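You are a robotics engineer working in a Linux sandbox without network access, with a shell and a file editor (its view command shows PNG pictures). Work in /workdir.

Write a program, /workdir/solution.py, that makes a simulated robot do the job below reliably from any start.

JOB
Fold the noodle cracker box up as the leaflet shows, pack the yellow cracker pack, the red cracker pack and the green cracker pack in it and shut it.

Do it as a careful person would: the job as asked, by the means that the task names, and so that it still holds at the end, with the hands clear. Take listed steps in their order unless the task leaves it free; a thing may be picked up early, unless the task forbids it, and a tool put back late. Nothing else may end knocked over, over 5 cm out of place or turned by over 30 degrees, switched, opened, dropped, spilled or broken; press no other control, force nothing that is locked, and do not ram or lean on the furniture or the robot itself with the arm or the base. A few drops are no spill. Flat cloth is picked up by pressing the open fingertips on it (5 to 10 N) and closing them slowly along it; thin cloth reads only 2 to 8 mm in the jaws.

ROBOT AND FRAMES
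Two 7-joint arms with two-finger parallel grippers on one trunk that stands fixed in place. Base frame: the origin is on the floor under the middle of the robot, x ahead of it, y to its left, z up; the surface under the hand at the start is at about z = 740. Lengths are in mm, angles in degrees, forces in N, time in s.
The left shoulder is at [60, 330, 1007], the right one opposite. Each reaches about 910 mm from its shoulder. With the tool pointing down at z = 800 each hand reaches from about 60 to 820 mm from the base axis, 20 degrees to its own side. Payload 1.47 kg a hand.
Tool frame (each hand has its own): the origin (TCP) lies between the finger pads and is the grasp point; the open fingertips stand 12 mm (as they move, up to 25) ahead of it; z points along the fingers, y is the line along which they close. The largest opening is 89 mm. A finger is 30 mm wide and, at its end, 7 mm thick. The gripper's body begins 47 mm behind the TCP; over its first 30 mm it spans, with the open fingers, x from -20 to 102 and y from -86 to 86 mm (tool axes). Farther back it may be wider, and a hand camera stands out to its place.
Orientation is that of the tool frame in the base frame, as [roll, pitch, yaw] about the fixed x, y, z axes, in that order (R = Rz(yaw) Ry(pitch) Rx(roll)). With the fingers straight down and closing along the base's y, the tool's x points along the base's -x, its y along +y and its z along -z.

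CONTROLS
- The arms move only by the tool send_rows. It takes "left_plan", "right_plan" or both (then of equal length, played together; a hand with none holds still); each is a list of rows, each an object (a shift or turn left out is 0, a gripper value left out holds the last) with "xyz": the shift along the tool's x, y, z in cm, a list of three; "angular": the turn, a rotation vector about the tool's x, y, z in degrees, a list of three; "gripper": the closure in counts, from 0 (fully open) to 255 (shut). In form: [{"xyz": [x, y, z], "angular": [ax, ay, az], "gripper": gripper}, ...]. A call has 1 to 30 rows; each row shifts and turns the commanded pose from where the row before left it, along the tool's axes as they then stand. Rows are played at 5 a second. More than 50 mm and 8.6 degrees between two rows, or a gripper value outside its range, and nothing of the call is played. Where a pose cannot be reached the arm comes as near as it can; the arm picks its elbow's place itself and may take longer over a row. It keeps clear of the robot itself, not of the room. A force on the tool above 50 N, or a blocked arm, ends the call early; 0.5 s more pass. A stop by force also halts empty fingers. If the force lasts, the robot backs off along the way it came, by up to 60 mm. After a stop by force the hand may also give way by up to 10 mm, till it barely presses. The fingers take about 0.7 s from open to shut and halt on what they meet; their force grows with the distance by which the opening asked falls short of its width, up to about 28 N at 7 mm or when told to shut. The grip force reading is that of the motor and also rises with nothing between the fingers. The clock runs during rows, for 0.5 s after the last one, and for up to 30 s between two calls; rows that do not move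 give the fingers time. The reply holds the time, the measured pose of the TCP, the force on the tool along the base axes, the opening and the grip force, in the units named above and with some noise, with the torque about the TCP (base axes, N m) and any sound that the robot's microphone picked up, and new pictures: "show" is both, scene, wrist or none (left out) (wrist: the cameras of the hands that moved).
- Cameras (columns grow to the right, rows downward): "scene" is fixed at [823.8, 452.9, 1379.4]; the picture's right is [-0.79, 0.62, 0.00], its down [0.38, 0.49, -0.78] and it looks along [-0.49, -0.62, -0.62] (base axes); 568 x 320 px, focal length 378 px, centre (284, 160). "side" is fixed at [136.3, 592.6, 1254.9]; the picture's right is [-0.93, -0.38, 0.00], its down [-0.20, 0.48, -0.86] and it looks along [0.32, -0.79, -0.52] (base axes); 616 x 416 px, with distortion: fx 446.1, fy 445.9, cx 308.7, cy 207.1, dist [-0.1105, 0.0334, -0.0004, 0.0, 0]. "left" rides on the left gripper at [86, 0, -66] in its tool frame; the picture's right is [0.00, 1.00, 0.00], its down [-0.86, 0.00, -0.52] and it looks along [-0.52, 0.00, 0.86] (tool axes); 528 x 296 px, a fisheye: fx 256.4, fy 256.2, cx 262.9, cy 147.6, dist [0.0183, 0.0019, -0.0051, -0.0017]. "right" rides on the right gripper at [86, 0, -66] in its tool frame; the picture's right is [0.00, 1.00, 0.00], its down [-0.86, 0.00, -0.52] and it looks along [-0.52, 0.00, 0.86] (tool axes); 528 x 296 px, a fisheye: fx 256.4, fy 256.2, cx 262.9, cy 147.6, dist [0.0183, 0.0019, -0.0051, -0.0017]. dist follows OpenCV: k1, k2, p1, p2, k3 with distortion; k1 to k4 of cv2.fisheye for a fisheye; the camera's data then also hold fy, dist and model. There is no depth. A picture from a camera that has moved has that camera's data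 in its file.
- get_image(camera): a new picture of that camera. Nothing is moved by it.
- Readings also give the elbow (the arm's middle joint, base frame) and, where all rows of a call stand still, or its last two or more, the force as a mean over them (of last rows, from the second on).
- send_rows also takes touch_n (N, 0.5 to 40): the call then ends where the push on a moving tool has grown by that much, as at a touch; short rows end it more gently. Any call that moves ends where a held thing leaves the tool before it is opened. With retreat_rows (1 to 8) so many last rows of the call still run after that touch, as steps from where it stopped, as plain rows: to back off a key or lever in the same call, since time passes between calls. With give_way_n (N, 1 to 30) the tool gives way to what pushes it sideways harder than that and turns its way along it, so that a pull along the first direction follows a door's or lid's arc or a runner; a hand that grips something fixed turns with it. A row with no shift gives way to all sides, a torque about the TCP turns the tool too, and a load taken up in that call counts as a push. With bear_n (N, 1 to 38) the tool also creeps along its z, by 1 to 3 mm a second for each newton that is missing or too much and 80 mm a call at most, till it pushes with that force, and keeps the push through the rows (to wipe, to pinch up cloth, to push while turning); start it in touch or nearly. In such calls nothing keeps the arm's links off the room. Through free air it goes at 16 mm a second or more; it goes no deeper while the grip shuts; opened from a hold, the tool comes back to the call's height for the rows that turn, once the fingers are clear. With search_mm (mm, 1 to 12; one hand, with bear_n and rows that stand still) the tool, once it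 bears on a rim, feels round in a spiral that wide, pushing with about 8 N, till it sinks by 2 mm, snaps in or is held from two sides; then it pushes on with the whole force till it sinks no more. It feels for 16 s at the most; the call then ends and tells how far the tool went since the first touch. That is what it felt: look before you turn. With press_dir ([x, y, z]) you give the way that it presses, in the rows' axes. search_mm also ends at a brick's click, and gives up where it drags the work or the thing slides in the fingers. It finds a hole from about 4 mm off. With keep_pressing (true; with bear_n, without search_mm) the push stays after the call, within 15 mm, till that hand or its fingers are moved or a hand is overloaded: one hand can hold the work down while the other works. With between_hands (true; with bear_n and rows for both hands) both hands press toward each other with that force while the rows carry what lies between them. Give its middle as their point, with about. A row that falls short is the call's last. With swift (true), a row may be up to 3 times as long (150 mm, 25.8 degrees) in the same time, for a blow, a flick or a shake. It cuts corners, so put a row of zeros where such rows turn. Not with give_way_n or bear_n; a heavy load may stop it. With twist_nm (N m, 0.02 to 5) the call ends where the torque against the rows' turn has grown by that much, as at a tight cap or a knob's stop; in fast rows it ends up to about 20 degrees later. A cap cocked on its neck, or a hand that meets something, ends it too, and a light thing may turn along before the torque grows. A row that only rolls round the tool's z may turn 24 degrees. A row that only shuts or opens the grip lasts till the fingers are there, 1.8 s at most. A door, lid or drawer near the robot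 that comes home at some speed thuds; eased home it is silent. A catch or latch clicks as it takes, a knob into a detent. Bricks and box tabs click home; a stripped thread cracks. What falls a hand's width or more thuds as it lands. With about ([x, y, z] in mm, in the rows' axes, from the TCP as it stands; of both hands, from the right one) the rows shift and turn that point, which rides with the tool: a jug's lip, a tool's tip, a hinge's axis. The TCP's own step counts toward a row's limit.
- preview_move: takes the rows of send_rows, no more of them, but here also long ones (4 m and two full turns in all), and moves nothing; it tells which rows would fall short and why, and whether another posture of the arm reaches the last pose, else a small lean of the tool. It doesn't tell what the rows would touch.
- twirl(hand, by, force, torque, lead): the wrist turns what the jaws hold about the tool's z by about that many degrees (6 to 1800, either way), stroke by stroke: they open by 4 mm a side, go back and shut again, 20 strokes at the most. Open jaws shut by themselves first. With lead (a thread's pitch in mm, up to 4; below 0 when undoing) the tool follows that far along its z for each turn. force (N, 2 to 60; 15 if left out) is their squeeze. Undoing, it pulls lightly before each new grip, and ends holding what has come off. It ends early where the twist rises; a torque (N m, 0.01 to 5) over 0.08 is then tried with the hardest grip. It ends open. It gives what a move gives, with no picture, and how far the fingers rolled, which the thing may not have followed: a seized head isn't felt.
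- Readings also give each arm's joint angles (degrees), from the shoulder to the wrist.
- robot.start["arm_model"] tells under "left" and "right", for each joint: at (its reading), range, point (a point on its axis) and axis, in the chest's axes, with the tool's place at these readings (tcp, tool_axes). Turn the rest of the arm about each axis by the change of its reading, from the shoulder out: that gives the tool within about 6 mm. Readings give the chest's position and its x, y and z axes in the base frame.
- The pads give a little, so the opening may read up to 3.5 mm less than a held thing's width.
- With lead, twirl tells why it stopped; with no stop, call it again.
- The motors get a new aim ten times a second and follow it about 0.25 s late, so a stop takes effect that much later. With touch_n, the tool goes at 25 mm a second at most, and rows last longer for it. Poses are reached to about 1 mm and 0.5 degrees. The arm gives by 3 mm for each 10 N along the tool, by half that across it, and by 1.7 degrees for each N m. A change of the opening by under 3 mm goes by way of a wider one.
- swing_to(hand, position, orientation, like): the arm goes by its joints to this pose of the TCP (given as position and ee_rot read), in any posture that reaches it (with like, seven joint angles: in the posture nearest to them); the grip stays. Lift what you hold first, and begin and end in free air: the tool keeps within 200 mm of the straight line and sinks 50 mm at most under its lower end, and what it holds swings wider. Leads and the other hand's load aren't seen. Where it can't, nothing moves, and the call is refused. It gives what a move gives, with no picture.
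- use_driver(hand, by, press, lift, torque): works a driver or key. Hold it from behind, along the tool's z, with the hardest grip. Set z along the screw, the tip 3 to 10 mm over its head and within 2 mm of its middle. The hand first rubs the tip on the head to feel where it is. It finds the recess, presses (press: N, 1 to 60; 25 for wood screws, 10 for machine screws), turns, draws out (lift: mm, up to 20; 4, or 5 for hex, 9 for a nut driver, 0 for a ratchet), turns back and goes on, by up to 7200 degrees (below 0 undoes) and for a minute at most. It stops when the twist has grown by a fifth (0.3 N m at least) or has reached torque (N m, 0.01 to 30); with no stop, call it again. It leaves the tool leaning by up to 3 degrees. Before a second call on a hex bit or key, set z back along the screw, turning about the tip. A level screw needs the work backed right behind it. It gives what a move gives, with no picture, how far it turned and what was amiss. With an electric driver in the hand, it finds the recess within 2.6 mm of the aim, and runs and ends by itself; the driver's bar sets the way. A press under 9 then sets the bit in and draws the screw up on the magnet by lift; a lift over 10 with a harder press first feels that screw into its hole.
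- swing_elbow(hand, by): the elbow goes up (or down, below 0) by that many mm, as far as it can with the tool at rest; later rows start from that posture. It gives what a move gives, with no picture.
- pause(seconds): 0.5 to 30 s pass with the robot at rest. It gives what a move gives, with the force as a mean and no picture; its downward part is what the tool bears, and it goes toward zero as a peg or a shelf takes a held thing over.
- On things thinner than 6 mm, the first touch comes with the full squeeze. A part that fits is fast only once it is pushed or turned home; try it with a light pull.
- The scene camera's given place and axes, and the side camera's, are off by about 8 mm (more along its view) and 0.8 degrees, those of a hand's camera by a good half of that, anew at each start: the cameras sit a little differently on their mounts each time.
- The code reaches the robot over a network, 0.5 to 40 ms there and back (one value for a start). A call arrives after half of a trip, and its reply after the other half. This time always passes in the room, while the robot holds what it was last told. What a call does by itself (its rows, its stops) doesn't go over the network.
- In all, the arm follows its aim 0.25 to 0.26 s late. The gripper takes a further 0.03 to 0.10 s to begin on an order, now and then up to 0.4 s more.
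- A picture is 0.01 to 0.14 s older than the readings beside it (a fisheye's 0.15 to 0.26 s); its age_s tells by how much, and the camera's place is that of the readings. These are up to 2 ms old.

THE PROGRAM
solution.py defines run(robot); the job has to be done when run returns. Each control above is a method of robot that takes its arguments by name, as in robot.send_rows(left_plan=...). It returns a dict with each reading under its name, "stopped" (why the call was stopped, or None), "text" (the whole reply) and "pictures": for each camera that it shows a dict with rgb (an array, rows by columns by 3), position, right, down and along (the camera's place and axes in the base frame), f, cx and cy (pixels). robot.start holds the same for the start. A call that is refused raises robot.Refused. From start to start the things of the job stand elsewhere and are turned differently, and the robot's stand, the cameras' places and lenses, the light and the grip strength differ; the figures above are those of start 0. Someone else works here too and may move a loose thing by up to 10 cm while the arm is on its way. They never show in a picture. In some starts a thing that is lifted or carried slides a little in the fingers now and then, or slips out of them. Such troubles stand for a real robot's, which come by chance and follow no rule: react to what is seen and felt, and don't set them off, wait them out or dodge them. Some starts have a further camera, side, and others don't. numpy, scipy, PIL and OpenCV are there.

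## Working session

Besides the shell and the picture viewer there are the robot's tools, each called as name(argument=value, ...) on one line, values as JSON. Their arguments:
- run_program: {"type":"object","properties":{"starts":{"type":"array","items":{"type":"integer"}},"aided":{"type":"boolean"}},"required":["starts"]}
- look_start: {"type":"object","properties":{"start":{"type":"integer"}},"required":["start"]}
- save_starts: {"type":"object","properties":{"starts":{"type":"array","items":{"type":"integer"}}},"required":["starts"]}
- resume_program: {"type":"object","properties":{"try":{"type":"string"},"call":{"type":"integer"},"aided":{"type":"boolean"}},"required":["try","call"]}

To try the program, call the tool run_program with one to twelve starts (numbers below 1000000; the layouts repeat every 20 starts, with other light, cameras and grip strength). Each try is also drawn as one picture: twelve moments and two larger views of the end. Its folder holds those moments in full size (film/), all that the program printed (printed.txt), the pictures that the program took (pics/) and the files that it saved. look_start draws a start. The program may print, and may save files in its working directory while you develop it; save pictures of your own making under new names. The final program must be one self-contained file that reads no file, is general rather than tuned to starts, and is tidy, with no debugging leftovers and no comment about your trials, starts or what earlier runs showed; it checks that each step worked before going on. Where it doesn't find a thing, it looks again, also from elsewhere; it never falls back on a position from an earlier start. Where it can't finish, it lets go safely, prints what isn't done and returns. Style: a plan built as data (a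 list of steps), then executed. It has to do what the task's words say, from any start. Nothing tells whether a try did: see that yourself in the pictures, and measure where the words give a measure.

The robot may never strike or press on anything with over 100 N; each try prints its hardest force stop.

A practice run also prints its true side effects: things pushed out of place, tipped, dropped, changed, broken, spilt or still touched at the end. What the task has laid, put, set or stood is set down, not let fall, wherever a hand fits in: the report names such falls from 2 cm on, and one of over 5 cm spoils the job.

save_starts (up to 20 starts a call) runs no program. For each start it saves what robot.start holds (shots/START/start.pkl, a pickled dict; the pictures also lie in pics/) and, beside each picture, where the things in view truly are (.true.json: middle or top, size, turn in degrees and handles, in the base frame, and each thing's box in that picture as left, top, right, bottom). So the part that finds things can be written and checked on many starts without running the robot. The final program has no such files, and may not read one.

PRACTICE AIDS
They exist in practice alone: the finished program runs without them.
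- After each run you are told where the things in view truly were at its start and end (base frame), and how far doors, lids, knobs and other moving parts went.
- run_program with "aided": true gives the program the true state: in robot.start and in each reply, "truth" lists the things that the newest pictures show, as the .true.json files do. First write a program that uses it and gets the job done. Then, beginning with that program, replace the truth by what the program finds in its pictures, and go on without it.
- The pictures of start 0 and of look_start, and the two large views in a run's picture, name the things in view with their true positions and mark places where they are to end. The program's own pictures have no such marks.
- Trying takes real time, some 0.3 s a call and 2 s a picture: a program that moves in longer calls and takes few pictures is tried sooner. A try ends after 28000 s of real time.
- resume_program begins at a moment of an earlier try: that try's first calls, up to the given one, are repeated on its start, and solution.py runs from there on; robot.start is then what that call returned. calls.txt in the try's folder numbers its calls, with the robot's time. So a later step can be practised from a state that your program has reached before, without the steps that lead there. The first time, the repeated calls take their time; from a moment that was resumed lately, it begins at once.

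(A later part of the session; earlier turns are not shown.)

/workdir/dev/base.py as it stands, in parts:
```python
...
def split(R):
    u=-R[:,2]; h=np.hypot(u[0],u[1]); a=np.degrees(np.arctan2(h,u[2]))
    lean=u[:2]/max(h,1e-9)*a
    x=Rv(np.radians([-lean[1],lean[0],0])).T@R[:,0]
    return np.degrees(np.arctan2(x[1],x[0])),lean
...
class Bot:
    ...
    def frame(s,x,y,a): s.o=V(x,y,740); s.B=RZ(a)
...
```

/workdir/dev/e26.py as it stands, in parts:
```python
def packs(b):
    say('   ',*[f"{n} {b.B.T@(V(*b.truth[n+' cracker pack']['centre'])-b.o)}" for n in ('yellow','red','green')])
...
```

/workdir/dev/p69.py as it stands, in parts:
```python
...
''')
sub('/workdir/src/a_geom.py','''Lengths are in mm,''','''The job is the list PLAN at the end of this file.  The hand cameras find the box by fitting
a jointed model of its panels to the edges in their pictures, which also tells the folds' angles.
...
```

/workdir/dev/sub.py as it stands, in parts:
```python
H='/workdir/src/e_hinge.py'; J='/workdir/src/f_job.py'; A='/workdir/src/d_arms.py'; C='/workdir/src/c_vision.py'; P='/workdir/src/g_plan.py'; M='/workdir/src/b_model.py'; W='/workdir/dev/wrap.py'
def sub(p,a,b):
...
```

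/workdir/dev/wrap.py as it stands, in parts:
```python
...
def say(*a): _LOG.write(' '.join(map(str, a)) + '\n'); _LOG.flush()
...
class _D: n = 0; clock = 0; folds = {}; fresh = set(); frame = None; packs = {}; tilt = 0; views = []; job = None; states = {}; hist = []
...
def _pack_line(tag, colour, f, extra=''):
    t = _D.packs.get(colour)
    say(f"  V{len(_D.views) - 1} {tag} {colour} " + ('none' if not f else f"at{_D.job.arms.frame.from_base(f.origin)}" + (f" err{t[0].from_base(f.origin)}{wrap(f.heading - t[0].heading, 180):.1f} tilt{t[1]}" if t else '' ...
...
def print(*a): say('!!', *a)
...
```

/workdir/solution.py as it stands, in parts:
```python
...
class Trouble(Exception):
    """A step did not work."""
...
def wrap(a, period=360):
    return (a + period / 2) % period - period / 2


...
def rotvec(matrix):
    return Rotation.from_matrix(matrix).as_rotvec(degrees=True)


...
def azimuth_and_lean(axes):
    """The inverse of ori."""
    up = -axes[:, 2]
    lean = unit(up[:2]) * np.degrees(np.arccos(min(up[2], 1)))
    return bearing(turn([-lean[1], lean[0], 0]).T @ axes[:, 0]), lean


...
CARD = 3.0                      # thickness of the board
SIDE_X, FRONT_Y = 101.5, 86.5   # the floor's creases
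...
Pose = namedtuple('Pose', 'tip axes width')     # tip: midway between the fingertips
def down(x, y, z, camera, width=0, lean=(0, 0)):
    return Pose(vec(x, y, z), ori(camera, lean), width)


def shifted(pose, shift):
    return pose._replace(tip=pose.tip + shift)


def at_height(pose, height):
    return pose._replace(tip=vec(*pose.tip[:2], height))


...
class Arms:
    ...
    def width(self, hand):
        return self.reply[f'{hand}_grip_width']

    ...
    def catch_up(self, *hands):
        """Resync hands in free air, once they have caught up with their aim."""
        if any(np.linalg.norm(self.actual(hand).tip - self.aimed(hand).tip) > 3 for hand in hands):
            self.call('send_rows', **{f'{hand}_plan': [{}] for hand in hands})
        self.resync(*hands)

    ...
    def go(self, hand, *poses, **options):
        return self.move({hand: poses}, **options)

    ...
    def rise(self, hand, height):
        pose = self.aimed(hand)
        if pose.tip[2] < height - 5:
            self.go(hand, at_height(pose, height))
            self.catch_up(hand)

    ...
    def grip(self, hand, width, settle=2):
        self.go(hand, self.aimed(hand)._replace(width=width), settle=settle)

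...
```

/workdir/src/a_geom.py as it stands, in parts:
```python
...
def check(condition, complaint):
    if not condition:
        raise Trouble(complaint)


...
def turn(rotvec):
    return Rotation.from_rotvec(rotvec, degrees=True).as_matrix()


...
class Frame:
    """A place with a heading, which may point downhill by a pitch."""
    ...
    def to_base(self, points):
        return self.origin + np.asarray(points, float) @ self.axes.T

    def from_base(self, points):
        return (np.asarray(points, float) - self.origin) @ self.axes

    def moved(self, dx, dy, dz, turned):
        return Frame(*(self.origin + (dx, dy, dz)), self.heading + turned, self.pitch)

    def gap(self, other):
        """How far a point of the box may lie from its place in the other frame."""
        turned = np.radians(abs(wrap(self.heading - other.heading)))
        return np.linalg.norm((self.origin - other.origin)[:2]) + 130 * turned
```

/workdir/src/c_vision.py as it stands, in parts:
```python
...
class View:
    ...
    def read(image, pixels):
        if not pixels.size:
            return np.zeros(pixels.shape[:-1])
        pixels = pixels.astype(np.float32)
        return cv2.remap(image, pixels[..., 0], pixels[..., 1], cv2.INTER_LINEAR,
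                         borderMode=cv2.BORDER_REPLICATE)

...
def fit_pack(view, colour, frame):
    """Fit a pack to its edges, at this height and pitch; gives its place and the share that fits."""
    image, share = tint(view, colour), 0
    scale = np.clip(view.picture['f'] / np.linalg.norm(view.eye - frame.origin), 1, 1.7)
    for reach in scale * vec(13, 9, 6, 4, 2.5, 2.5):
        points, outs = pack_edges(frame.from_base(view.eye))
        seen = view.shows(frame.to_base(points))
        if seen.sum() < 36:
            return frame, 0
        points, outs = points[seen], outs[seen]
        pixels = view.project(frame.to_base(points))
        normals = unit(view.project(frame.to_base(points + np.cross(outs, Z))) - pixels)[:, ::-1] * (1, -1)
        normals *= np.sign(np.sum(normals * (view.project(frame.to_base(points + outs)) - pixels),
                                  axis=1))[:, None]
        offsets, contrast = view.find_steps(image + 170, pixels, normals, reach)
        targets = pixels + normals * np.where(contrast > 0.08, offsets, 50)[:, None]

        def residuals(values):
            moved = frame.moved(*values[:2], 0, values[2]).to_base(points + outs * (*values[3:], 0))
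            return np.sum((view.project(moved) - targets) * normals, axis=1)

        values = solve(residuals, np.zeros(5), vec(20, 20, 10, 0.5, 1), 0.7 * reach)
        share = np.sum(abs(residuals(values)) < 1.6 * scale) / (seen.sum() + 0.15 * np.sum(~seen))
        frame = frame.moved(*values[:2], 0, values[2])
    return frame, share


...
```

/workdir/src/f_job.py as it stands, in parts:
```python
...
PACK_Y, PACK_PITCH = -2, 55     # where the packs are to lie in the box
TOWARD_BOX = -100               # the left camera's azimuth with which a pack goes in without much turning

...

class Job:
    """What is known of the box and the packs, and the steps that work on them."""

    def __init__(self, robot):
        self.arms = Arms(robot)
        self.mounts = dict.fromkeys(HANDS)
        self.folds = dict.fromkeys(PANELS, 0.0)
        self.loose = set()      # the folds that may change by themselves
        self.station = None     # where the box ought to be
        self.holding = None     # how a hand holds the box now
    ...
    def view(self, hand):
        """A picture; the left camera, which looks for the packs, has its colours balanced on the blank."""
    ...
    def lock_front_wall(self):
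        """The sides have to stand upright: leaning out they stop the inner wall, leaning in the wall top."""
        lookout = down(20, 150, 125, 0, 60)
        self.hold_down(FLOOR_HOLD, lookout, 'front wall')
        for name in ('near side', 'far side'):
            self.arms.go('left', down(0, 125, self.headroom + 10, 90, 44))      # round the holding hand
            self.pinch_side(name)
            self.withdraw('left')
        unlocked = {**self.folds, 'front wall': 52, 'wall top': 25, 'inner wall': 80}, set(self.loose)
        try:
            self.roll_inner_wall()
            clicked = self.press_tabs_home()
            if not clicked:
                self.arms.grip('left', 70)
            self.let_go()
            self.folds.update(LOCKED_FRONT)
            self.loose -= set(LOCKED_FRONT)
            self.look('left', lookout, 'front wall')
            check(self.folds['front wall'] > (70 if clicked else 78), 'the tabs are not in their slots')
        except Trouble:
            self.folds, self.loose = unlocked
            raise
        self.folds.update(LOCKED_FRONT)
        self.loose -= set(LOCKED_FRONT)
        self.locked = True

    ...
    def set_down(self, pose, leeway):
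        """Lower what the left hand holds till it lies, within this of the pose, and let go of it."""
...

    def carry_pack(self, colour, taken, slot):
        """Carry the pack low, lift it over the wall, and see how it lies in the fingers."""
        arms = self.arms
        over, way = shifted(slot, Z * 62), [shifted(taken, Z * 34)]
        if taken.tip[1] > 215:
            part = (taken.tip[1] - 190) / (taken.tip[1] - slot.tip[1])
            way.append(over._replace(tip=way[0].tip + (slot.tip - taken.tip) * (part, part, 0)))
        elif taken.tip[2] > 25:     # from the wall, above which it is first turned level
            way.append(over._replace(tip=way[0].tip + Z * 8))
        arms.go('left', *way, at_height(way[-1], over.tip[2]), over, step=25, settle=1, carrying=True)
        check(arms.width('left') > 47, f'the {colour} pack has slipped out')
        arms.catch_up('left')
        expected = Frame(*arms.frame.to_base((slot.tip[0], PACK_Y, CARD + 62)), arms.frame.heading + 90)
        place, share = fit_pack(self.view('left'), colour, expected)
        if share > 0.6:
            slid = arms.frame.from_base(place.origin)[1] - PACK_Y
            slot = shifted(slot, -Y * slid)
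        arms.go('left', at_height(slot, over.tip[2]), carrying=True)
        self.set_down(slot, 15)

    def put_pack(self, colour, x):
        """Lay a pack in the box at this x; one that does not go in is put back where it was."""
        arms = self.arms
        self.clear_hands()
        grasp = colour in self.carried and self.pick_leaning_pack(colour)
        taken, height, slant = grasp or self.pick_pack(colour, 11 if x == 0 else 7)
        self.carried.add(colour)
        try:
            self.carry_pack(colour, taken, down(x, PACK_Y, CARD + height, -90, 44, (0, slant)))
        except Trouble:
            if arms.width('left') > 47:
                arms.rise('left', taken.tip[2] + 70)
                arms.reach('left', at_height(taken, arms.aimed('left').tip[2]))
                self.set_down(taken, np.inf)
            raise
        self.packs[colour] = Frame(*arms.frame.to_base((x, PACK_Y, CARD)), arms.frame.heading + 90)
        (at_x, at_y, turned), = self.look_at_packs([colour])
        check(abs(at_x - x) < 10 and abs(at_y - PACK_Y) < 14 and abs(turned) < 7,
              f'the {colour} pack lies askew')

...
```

```bash
cd /workdir; ls runs/082_start4; sed -n '262,270p' runs/082_start4/calls.txt | cut -c1-400; echo; python3 - <<'P'
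import glob,re
# per run: the posture and opening in the third and fourth calls of the roll
for f in sorted(glob.glob('/workdir/runs/0[678]*/log.txt')):
    L=[l for l in open(f) if 'roll_inner_' in l]
    idx=[i for i,l in enumerate(L) if re.search(r' w(4[6-9]) ',l)]
    if not idx or len(L)<idx[0]+4: continue
    i=idx[0]
    ws=[int(re.search(r' w(\d+) ',l).group(1)) for l in L[i:i+5]]
    qs=[re.search(r'lq\[.*?\]',l).group(0) for l in L[i-1:i+4] if 'lq[' in l]
    if ws[2]>41 or qs: print(f.split('/')[-2],ws,qs)
P
```

```text
calls.txt
film
film.png
log.pkl
log.txt
pics
printed.txt
solution.py
262 355.6 s send_rows
263 356.3 s send_rows
264 360.2 s send_rows
265 361.4 s send_rows
266 362.8 s send_rows
267 364.4 s send_rows
268 365.5 s send_rows
269 366.6 s send_rows
270 367.5 s send_rows

067_start25 [47, 42, 36, 35, 32] ['lq[-17  37  62 136  24  -2]']
067_start27 [47, 43, 36, 34, 30] ['lq[ -6  38  54 131  12  -5]']
067_start28 [47, 40, 38, 34, 32] ['lq[-17  37  60 137   8  -5]', 'lq[  2  26  43 131   9   9]']
067_start30 [47, 41, 38, 34, 32] ['lq[-11  37  57 135  10  -6]', 'lq[ 10  26  38 128  11   8]']
067_start38 [47, 44, 38, 37, 32] ['lq[  4  38  49 124  21  -3]']
067_start40 [47, 42, 36, 35, 30] ['lq[  0  36  52 127  36  -2]']
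067_start43 [48, 41, 38, 35, 33] ['lq[ -6  39  54 130   8  -3]']
067_start44 [47, 39, 38, 34, 31] ['lq[-34  38  67 145   3  -3]', 'lq[-19  24  57 139   6   8]']
067_start46 [48, 41, 39, 34, 32] ['lq[-40  51  74 145  24  -9]', 'lq[-32  36  69 142  29  -1]']
067_start54 [48, 42, 37, 35, 31] ['lq[-22  37  65 138  24  -3]']
067_start57 [47, 41, 38, 35, 31] ['lq[ -9  38  56 132   9  -4]']
070_start202 [46, 41, 38, 35, 32] ['lq[-33  38  68 144  10  -3]', 'lq[-16  24  55 138  11   9]']
070_start211 [47, 41, 38, 33, 34] ['lq[ -9  37  58 133  26  -4]']
070_start213 [46, 41, 36, 34, 31] ['lq[ -2  37  53 131  18  -6]']
070_start219 [47, 41, 35, 35, 32] ['lq[ -3  37  54 129  26  -4]']
081_start1 [47, 41, 40, 38, 34] ['lq[  0  37  51 128  16  -4]']
081_start10 [47, 41, 38, 34, 32] ['lq[ -2  36  55 128  43  -3]']
081_start11 [48, 44, 41, 38, 35] ['lq[-10  37  57 135  15  -7]', 'lq[-11  37  57 135  15  -6]']
081_start14 [47, 41, 37, 34, 31] ['lq[-21  36  65 138  32  -4]']
081_start17 [48, 40, 38, 33, 31] ['lq[-11  38  56 134   7  -5]']
081_start276 [47, 44, 42, 34, 32] ['lq[ -7  38  54 130   9  -4]']
081_start4 [46, 41, 38, 35, 31] ['lq[-34  37  68 145   8  -4]', 'lq[-17  23  56 139  10   8]']
082_start1 [47, 41, 36, 35, 34] ['lq[ -1  38  52 128  15  -4]']
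082_start10 [47, 41, 38, 34, 32] ['lq[ -8  38  56 132  21  -5]']
082_start11 [47, 41, 38, 35, 32] ['lq[-11  37  58 134  16  -5]']
082_start14 [47, 47, 41, 36, 34] ['lq[-21  37  64 138  27  -4]']
082_start17 [47, 41, 36, 35, 31] ['lq[ -5  35  57 130  50  -3]']
082_start4 [48, 42, 51, 50, 49] ['lq[-35  38  68 145   6  -4]', 'lq[-19  23  57 140   8   9]']
082_start5 [48, 40, 38, 34, 31] ['lq[-17  37  61 137  19  -4]', 'lq[  6  25  40 131  18   9]']
082_start8 [47, 41, 42, 34, 34] ['lq[-16  37  60 136  17  -5]']
082_start9 [47, 41, 30, 34, 31] ['lq[  3  39  50 125  26  -4]']
```

```bash
cd /workdir; cp -r src src_082; grep -h "fit .* 65\. *\]" runs/0[5-8]*/log.txt | python3 -c "
import sys,re,numpy as np
v=[(float(re.search(r'at\[\s*(\S+)\s+(\S+)',l).group(2))+2,float(l.split()[-1])) for l in sys.stdin]
v=np.array(v); print(len(v),'slides>4:',[tuple(x) for x in v[abs(v[:,0])>4].round(1)],'share min',np.sort(v[:,1])[:8])"
python3 - <<'P'
def edit(p,pairs):
    s=open(p).read()
    for a,b in pairs:
        assert s.count(a)==1,(s.count(a),a); s=s.replace(a,b)
    open(p,'w').write(s)
edit('src/a_geom.py',[('''    def gap(self, other):''','''    def slid(self, along, across, turned):
        return Frame(*self.to_base((along, across, 0)), self.heading + turned, self.pitch)

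    def gap(self, other):''')])
edit('src/c_vision.py',[('frame.moved(*values[:2], 0, values[2]).to_base(points + outs * (*values[3:], 0))','frame.slid(*values[:3]).to_base(points + outs * (*values[3:], 0))'),
('''        frame = frame.moved(*values[:2], 0, values[2])
    return frame, share''','''        frame = frame.slid(*values[:3])
    return frame, share'''),
("Fit a pack to its edges, at this height and pitch;","Fit a pack to its edges, within the frame's plane;")])
s=open('src/f_job.py').read()
old=s[s.index('    def carry_pack('):s.index('    def put_pack(')]
edit('src/f_job.py',[(old,'''    def carry_pack(self, colour, taken, slot):
        """Carry the pack into the box, see how it lies in the fingers, and set it down."""
        arms, way = self.arms, way_into_box(taken, slot)
        arms.go('left', *way, step=25, settle=1, carrying=True)
        check(arms.width('left') > 47, f'the {colour} pack has slipped out')
        arms.catch_up('left')
        middle = way[-1].tip - turn(X * DIP) @ Z * (slot.tip[2] - CARD)
        expected = Frame(*arms.frame.to_base(middle), arms.frame.heading - 90, DIP)
        place, share = fit_pack(self.view('left'), colour, expected)
        if share > 0.6:
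            slot = shifted(slot, Y * expected.from_base(place.origin)[0])
        arms.go('left', at_height(slot, way[-1].tip[2])._replace(axes=way[-1].axes), shifted(slot, Z * 28),
                step=15, carrying=True)
        self.set_down(slot, 15)

'''),
('''class Job:
''','''def way_into_box(taken, slot):
    """A pack goes low over the table, and tipped down across the front wall: it never hangs high."""
    way, over = [shifted(taken, Z * 34)], shifted(slot, (0, 85, 62))
    across, inside = (Pose(slot.tip + (0, y, z), turn(X * DIP) @ slot.axes, slot.width)
                      for y, z in ((50, 49), (8, 38)))
    if taken.tip[2] > 25:       # off the wall, above which it is first turned level
        way.append(over._replace(tip=way[0].tip + Z * 8))
    elif np.all(abs(taken.tip[:2]) < (SIDE_X, FRONT_Y)):
        return [*way, inside]
    elif taken.tip[1] > 215:
        part = (taken.tip[1] - 190) / (taken.tip[1] - slot.tip[1])
        way.append(over._replace(tip=way[0].tip + (slot.tip - taken.tip) * (part, part, 0)))
    return [*way, at_height(way[-1], over.tip[2]), over, across, inside]


class Job:
'''),
('''TOWARD_BOX = -100 ''','''DIP = 15                        # how far a pack is tipped on its way in
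TOWARD_BOX = -100 '''),
('''            self.folds, self.loose = unlocked
            raise''','''            self.folds, self.loose = unlocked
            self.arms.grip('left', 70)
            raise'''),
])
P
./mk.sh; awk 'length>110{print FILENAME": "FNR}' solution.py
for r in 081 082; do python3 dev/evl.py $r > /tmp/new_$r.txt; done; grep -c none /tmp/new_08?.txt; wc -l /tmp/new_08?.txt; grep "find_box" /tmp/new_082.txt | cut -c1-110 | awk '{k=$1" "$4; if (c[k]++==1) print}'
```

```text
132 slides>4: [(np.float64(5.0), np.float64(0.8)), (np.float64(6.0), np.float64(0.6)), (np.float64(4.2), np.float64(0.8)), (np.float64(6.4), np.float64(0.6)), (np.float64(-4.4), np.float64(0.6)), (np.float64(5.1), np.float64(0.8)), (np.float64(-5.5), np.float64(0.5))] share min [0.47 0.49 0.52 0.54 0.54 0.55 0.56 0.57]
1906 lines
/tmp/new_081.txt:4
/tmp/new_082.txt:26
   36 /tmp/new_081.txt
  113 /tmp/new_082.txt
  149 total
082_start1 58 find_box: yellow err [-1.6  0.3 -1.1] 0.5 pitch 30 29 share 0.91 flat None 0.3s
082_start1 76 find_box: red err [-0.3  1.2 -1. ] 0.1 pitch 28 28 share 0.94 flat None 0.3s
082_start10 61 find_box: yellow err [-1.9 -0.4 -1. ] 0.8 pitch 36 34 share 0.89 flat None 0.3s
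082_start10 70 find_box: red err [-1.3 -0.3 -1.7] 0.3 pitch 24 25 share 0.94 flat None 0.3s
082_start10 82 find_box: green err [-0.3  0.4 -0.7] -0.2 pitch 38 36 share 0.98 flat None 0.3s
082_start11 68 find_box: red err [-0.3  0.2 -1.6] -0.2 pitch 26 26 share 0.99 flat None 0.3s
082_start11 80 find_box: green none
082_start14 59 find_box: yellow none
082_start14 68 find_box: red err [-0.9  0.3 -0.7] -0.5 pitch 38 37 share 0.99 flat None 0.3s
082_start14 80 find_box: green none
082_start17 57 find_box: yellow err [-0.8 -0.5 -2.1] -0.0 pitch 32 32 share 0.96 flat None 0.3s
082_start17 66 find_box: red err [ 0.5 -0.2 -0.5] 0.1 pitch 26 28 share 0.97 flat None 0.3s
082_start2 57 find_box: yellow err [-0.   0.8 -0.9] -0.9 pitch 32 31 share 0.90 flat None 0.3s
082_start2 66 find_box: red err [-0.7  0.5 -2.6] 0.0 pitch 28 27 share 1.00 flat None 0.3s
082_start2 78 find_box: green none
082_start4 60 find_box: yellow err [-2.4  0.9 -2.5] 0.9 pitch 28 28 share 0.93 flat None 0.3s
082_start4 69 find_box: red err [ 0.   0.3 -1.6] 0.3 pitch 26 26 share 1.00 flat None 0.3s
082_start4 81 find_box: green err [ 0.   0.4 -0.7] -0.1 pitch 36 34 share 1.00 flat None 0.3s
082_start5 56 find_box: yellow err [-0.2 -0.6  0.1] -0.5 pitch 36 36 share 0.93 flat None 0.3s
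082_start5 65 find_box: red err [-0.2 -0.3 -0.1] -0.3 pitch 26 27 share 0.98 flat None 0.3s
082_start5 77 find_box: green none
082_start8 56 find_box: yellow err [-1.4  0.  -0.3] 1.5 pitch 40 38 share 0.85 flat None 0.3s
082_start8 65 find_box: red err [-0.3 -0.1 -1.6] -0.0 pitch 28 28 share 0.98 flat None 0.3s
082_start8 77 find_box: green err [-0.8 -0.3 -0.9] -0.1 pitch 34 33 share 1.00 flat None 0.3s
082_start9 56 find_box: yellow err [-0.5  0.4 -0.4] -0.0 pitch 28 27 share 0.90 flat None 0.3s
082_start9 65 find_box: red err [-0.8  0.6 -1.2] 0.4 pitch 34 34 share 0.97 flat None 0.3s
082_start9 77 find_box: green err [-1.1  0.3 -1.9] 1.0 pitch 28 27 share 1.00 flat None 0.3s
```

```bash
cd /workdir; grep none /tmp/new_082.txt | awk '{print $1,$2,$3,$4}' | tr '\n' ';'; echo; head -12 dev/col.py | cut -c1-160; cp solution.py /tmp/sol_new.py; mkdir -p /tmp/old; cat src_082/*.py > solution.py; python3 dev/evl.py 082 | grep none | awk '{print $1,$2,$3,$4}' | tr '\n' ';'; cp /tmp/sol_new.py solution.py
```

```text
082_start10 68 _carry_pa red;082_start10 80 _carry_pa green;082_start11 66 _carry_pa red;082_start11 79 find_box: green;082_start11 80 find_box: green;082_start11 81 pick_lean green;082_start11 82 find_box: green;082_start14 59 find_box: yellow;082_start14 78 _carry_pa green;082_start14 79 find_box: green;082_start14 80 find_box: green;082_start14 81 pick_lean green;082_start14 82 find_box: green;082_start2 64 _carry_pa red;082_start2 77 find_box: green;082_start2 78 find_box: green;082_start2 79 pick_lean green;082_start2 80 find_box: green;082_start4 58 _carry_pa yellow;082_start5 75 _carry_pa green;082_start5 76 find_box: green;082_start5 77 find_box: green;082_start5 78 pick_lean green;082_start5 79 find_box: green;082_start8 75 _carry_pa green;082_start9 75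 _carry_pa green;
exec(open('/workdir/dev/vt.py').read())
import json,os
def shots():
    for s in sorted(int(x) for x in os.listdir('/workdir/shots')):
        st=pickle.load(open(f'/workdir/shots/{s}/start.pkl','rb'))
        th={}
        for cam in ('scene','side','right','left'):
            f=f'/workdir/shots/{s}/pics/000_{cam}.true.json'
            if os.path.exists(f):
                for t in json.load(open(f))['things']: th.setdefault(t['name'],t)
        b=th['noodle cracker box']; T=Frame(*b['centre'][:2],740,b['yaw']%360-180)
        packs={c:Frame(*th[c+' cracker pack']['centre'][:2],740,th[c+' cracker pack']['yaw']) for c in PACK_COLOURS if c+' cracker pack' in th}
082_start10 68 _carry_pa red;082_start10 80 _carry_pa green;082_start11 66 _carry_pa red;082_start11 79 find_box: green;082_start11 80 find_box: green;082_start11 81 pick_lean green;082_start11 82 find_box: green;082_start14 59 find_box: yellow;082_start14 78 _carry_pa green;082_start14 79 find_box: green;082_start14 80 find_box: green;082_start14 81 pick_lean green;082_start14 82 find_box: green;082_start2 64 _carry_pa red;082_start2 77 find_box: green;082_start2 78 find_box: green;082_start2 79 pick_lean green;082_start2 80 find_box: green;082_start4 58 _carry_pa yellow;082_start5 75 _carry_pa green;082_start5 76 find_box: green;082_start5 77 find_box: green;082_start5 78 pick_lean green;082_start5 79 find_box: green;082_start8 75 _carry_pa green;082_start9 75 _carry_pa green;
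```

```bash
cd /workdir; python3 - <<'P'
s=open('src/f_job.py').read()
old=s[s.index('def way_into_box('):s.index('class Job:')]
new='''def way_into_box(taken, slot):
    """A pack goes low round the box and is tipped down across the front wall, so that it cannot fall far."""
    lifted = shifted(taken, Z * 34)
    before, up, over = (shifted(slot, (0, y, z)) for y, z in ((175, 34), (175, 62), (85, 62)))
    across, inside = (Pose(slot.tip + (0, y, z), turn(X * DIP) @ slot.axes, slot.width)
                      for y, z in ((50, 49), (8, 38)))
    if taken.tip[2] > 25:       # off the wall, above which it is first turned level
        return [lifted, over._replace(tip=lifted.tip + Z * 8), over, across, inside]
    if np.all(abs(taken.tip[:2]) < (SIDE_X, FRONT_Y)):
        return [lifted, inside]
    clear = shifted(lifted, Y * max(before.tip[1] - lifted.tip[1], 0))
    return [lifted, clear, before, up, over, across, inside]


'''
open('src/f_job.py','w').write(s.replace(old,new))
P
cat > dev/x33.py <<'P'

# ---- injected: slips somewhere on the real way (first attempt), off-centre grips (later attempts)
_done = set(); _carry = Job.carry_pack; _rng = []
def _carry_pack(self, colour, taken, slot):
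    arms = self.arms
    if colour in _done or _rng[0].random() < 0.3:
        _done.add(colour); return _carry(self, colour, taken, slot)
    _done.add(colour)
    way = way_into_box(taken, slot); at = _rng[0].choice([len(way) - 1.0, _rng[0].uniform(len(way) - 4.5, len(way) - 1), _rng[0].uniform(len(way) - 3.5, len(way) - 1)])
    k = min(int(at), len(way) - 2); a, b = way[k], way[k + 1]; part = at - k
    goal = Pose(a.tip + (b.tip - a.tip) * part, a.axes @ turn(rotvec(a.axes.T @ b.axes) * part), a.width)
    arms.go('left', *way[:k + 1], goal, step=25, settle=1, carrying=True)
    arms.grip('left', 60); arms.rise('left', 110); arms.grip('left', 44); self.view('left')
    f, t = _D.packs[colour]; say('DROPPED', colour, goal.tip, arms.frame.from_base(f.origin), round(wrap(f.heading - arms.frame.heading - 90, 180)), 'tilt', t)
    raise Trouble('INJECTED slip')
Job.carry_pack = _carry_pack
_grip_pack = Job.grip_pack
def _grip(self, colour, goal):
    if goal.tip[2] > 20 or abs(goal.tip[1]) < 90 or _rng[0].random() < 0.5: return _grip_pack(self, colour, goal)
    off = goal.axes[:, 0] * _rng[0].choice([-20, -12, 12, 20]); say('OFFCENTRE', colour, off)
    return _grip_pack(self, colour, shifted(goal, off))
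Job.grip_pack = _grip
_search = Job.search_packs
def _search_packs(self, colours):
    _search(self, colours)
    if not _rng: _rng.append(np.random.default_rng(int(self.packs['green'].origin[:2] @ (7, 13))))
Job.search_packs = _search_packs
_flp = find_leaning_pack
def find_leaning_pack(view, colour, box):
    _depth[0] += 1; f = _flp(view, colour, box); _depth[0] -= 1
    _pack_line('LEANING', colour, f, f' pitch {f.pitch}' if f else f' true tilt {_D.packs[colour][1]}')
    return f
P
./mk.sh; awk 'length>110{print FILENAME": "FNR}' solution.py
python3 - <<'P'
exec(open('/workdir/solution.py').read())
np.set_printoptions(suppress=True,precision=1)
slot=down(0,PACK_Y,14,-90,44)
for t in (down(180,130,11,-140,44), down(20,330,7,-60,44), down(-30,-5,10,-90,44), down(30,120,42,-90,44,(0,30))):
    print([(p.tip.round(), np.round(azimuth_and_lean(p.axes)[0]), azimuth_and_lean(p.axes)[1].round()) for p in way_into_box(t,slot)])
P
./mk.sh dev 0 22 4; cat dev/x33.py >> solution.py; python3 -c "import ast;ast.parse(open('/workdir/solution.py').read())"
```

```text
1905 lines
[(array([180., 130.,  45.]), np.float64(-140.0), array([-0., -0.])), (array([180., 173.,  45.]), np.float64(-140.0), array([-0., -0.])), (array([  0., 173.,  48.]), np.float64(-90.0), array([-0., -0.])), (array([  0., 173.,  76.]), np.float64(-90.0), array([-0., -0.])), (array([ 0., 83., 76.]), np.float64(-90.0), array([-0., -0.])), (array([ 0., 48., 63.]), np.float64(-90.0), array([ -0., -15.])), (array([ 0.,  6., 52.]), np.float64(-90.0), array([ -0., -15.]))]
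[(array([ 20., 330.,  41.]), np.float64(-60.0), array([-0., -0.])), (array([ 20., 330.,  41.]), np.float64(-60.0), array([-0., -0.])), (array([  0., 173.,  48.]), np.float64(-90.0), array([-0., -0.])), (array([  0., 173.,  76.]), np.float64(-90.0), array([-0., -0.])), (array([ 0., 83., 76.]), np.float64(-90.0), array([-0., -0.])), (array([ 0., 48., 63.]), np.float64(-90.0), array([ -0., -15.])), (array([ 0.,  6., 52.]), np.float64(-90.0), array([ -0., -15.]))]
[(array([-30.,  -5.,  44.]), np.float64(-90.0), array([-0., -0.])), (array([ 0.,  6., 52.]), np.float64(-90.0), array([ -0., -15.]))]
[(array([ 30., 120.,  76.]), np.float64(-90.0), array([-0., 30.])), (array([ 30., 120.,  84.]), np.float64(-90.0), array([-0., -0.])), (array([ 0., 83., 76.]), np.float64(-90.0), array([-0., -0.])), (array([ 0., 48., 63.]), np.float64(-90.0), array([ -0., -15.])), (array([ 0.,  6., 52.]), np.float64(-90.0), array([ -0., -15.]))]
2034 lines
```

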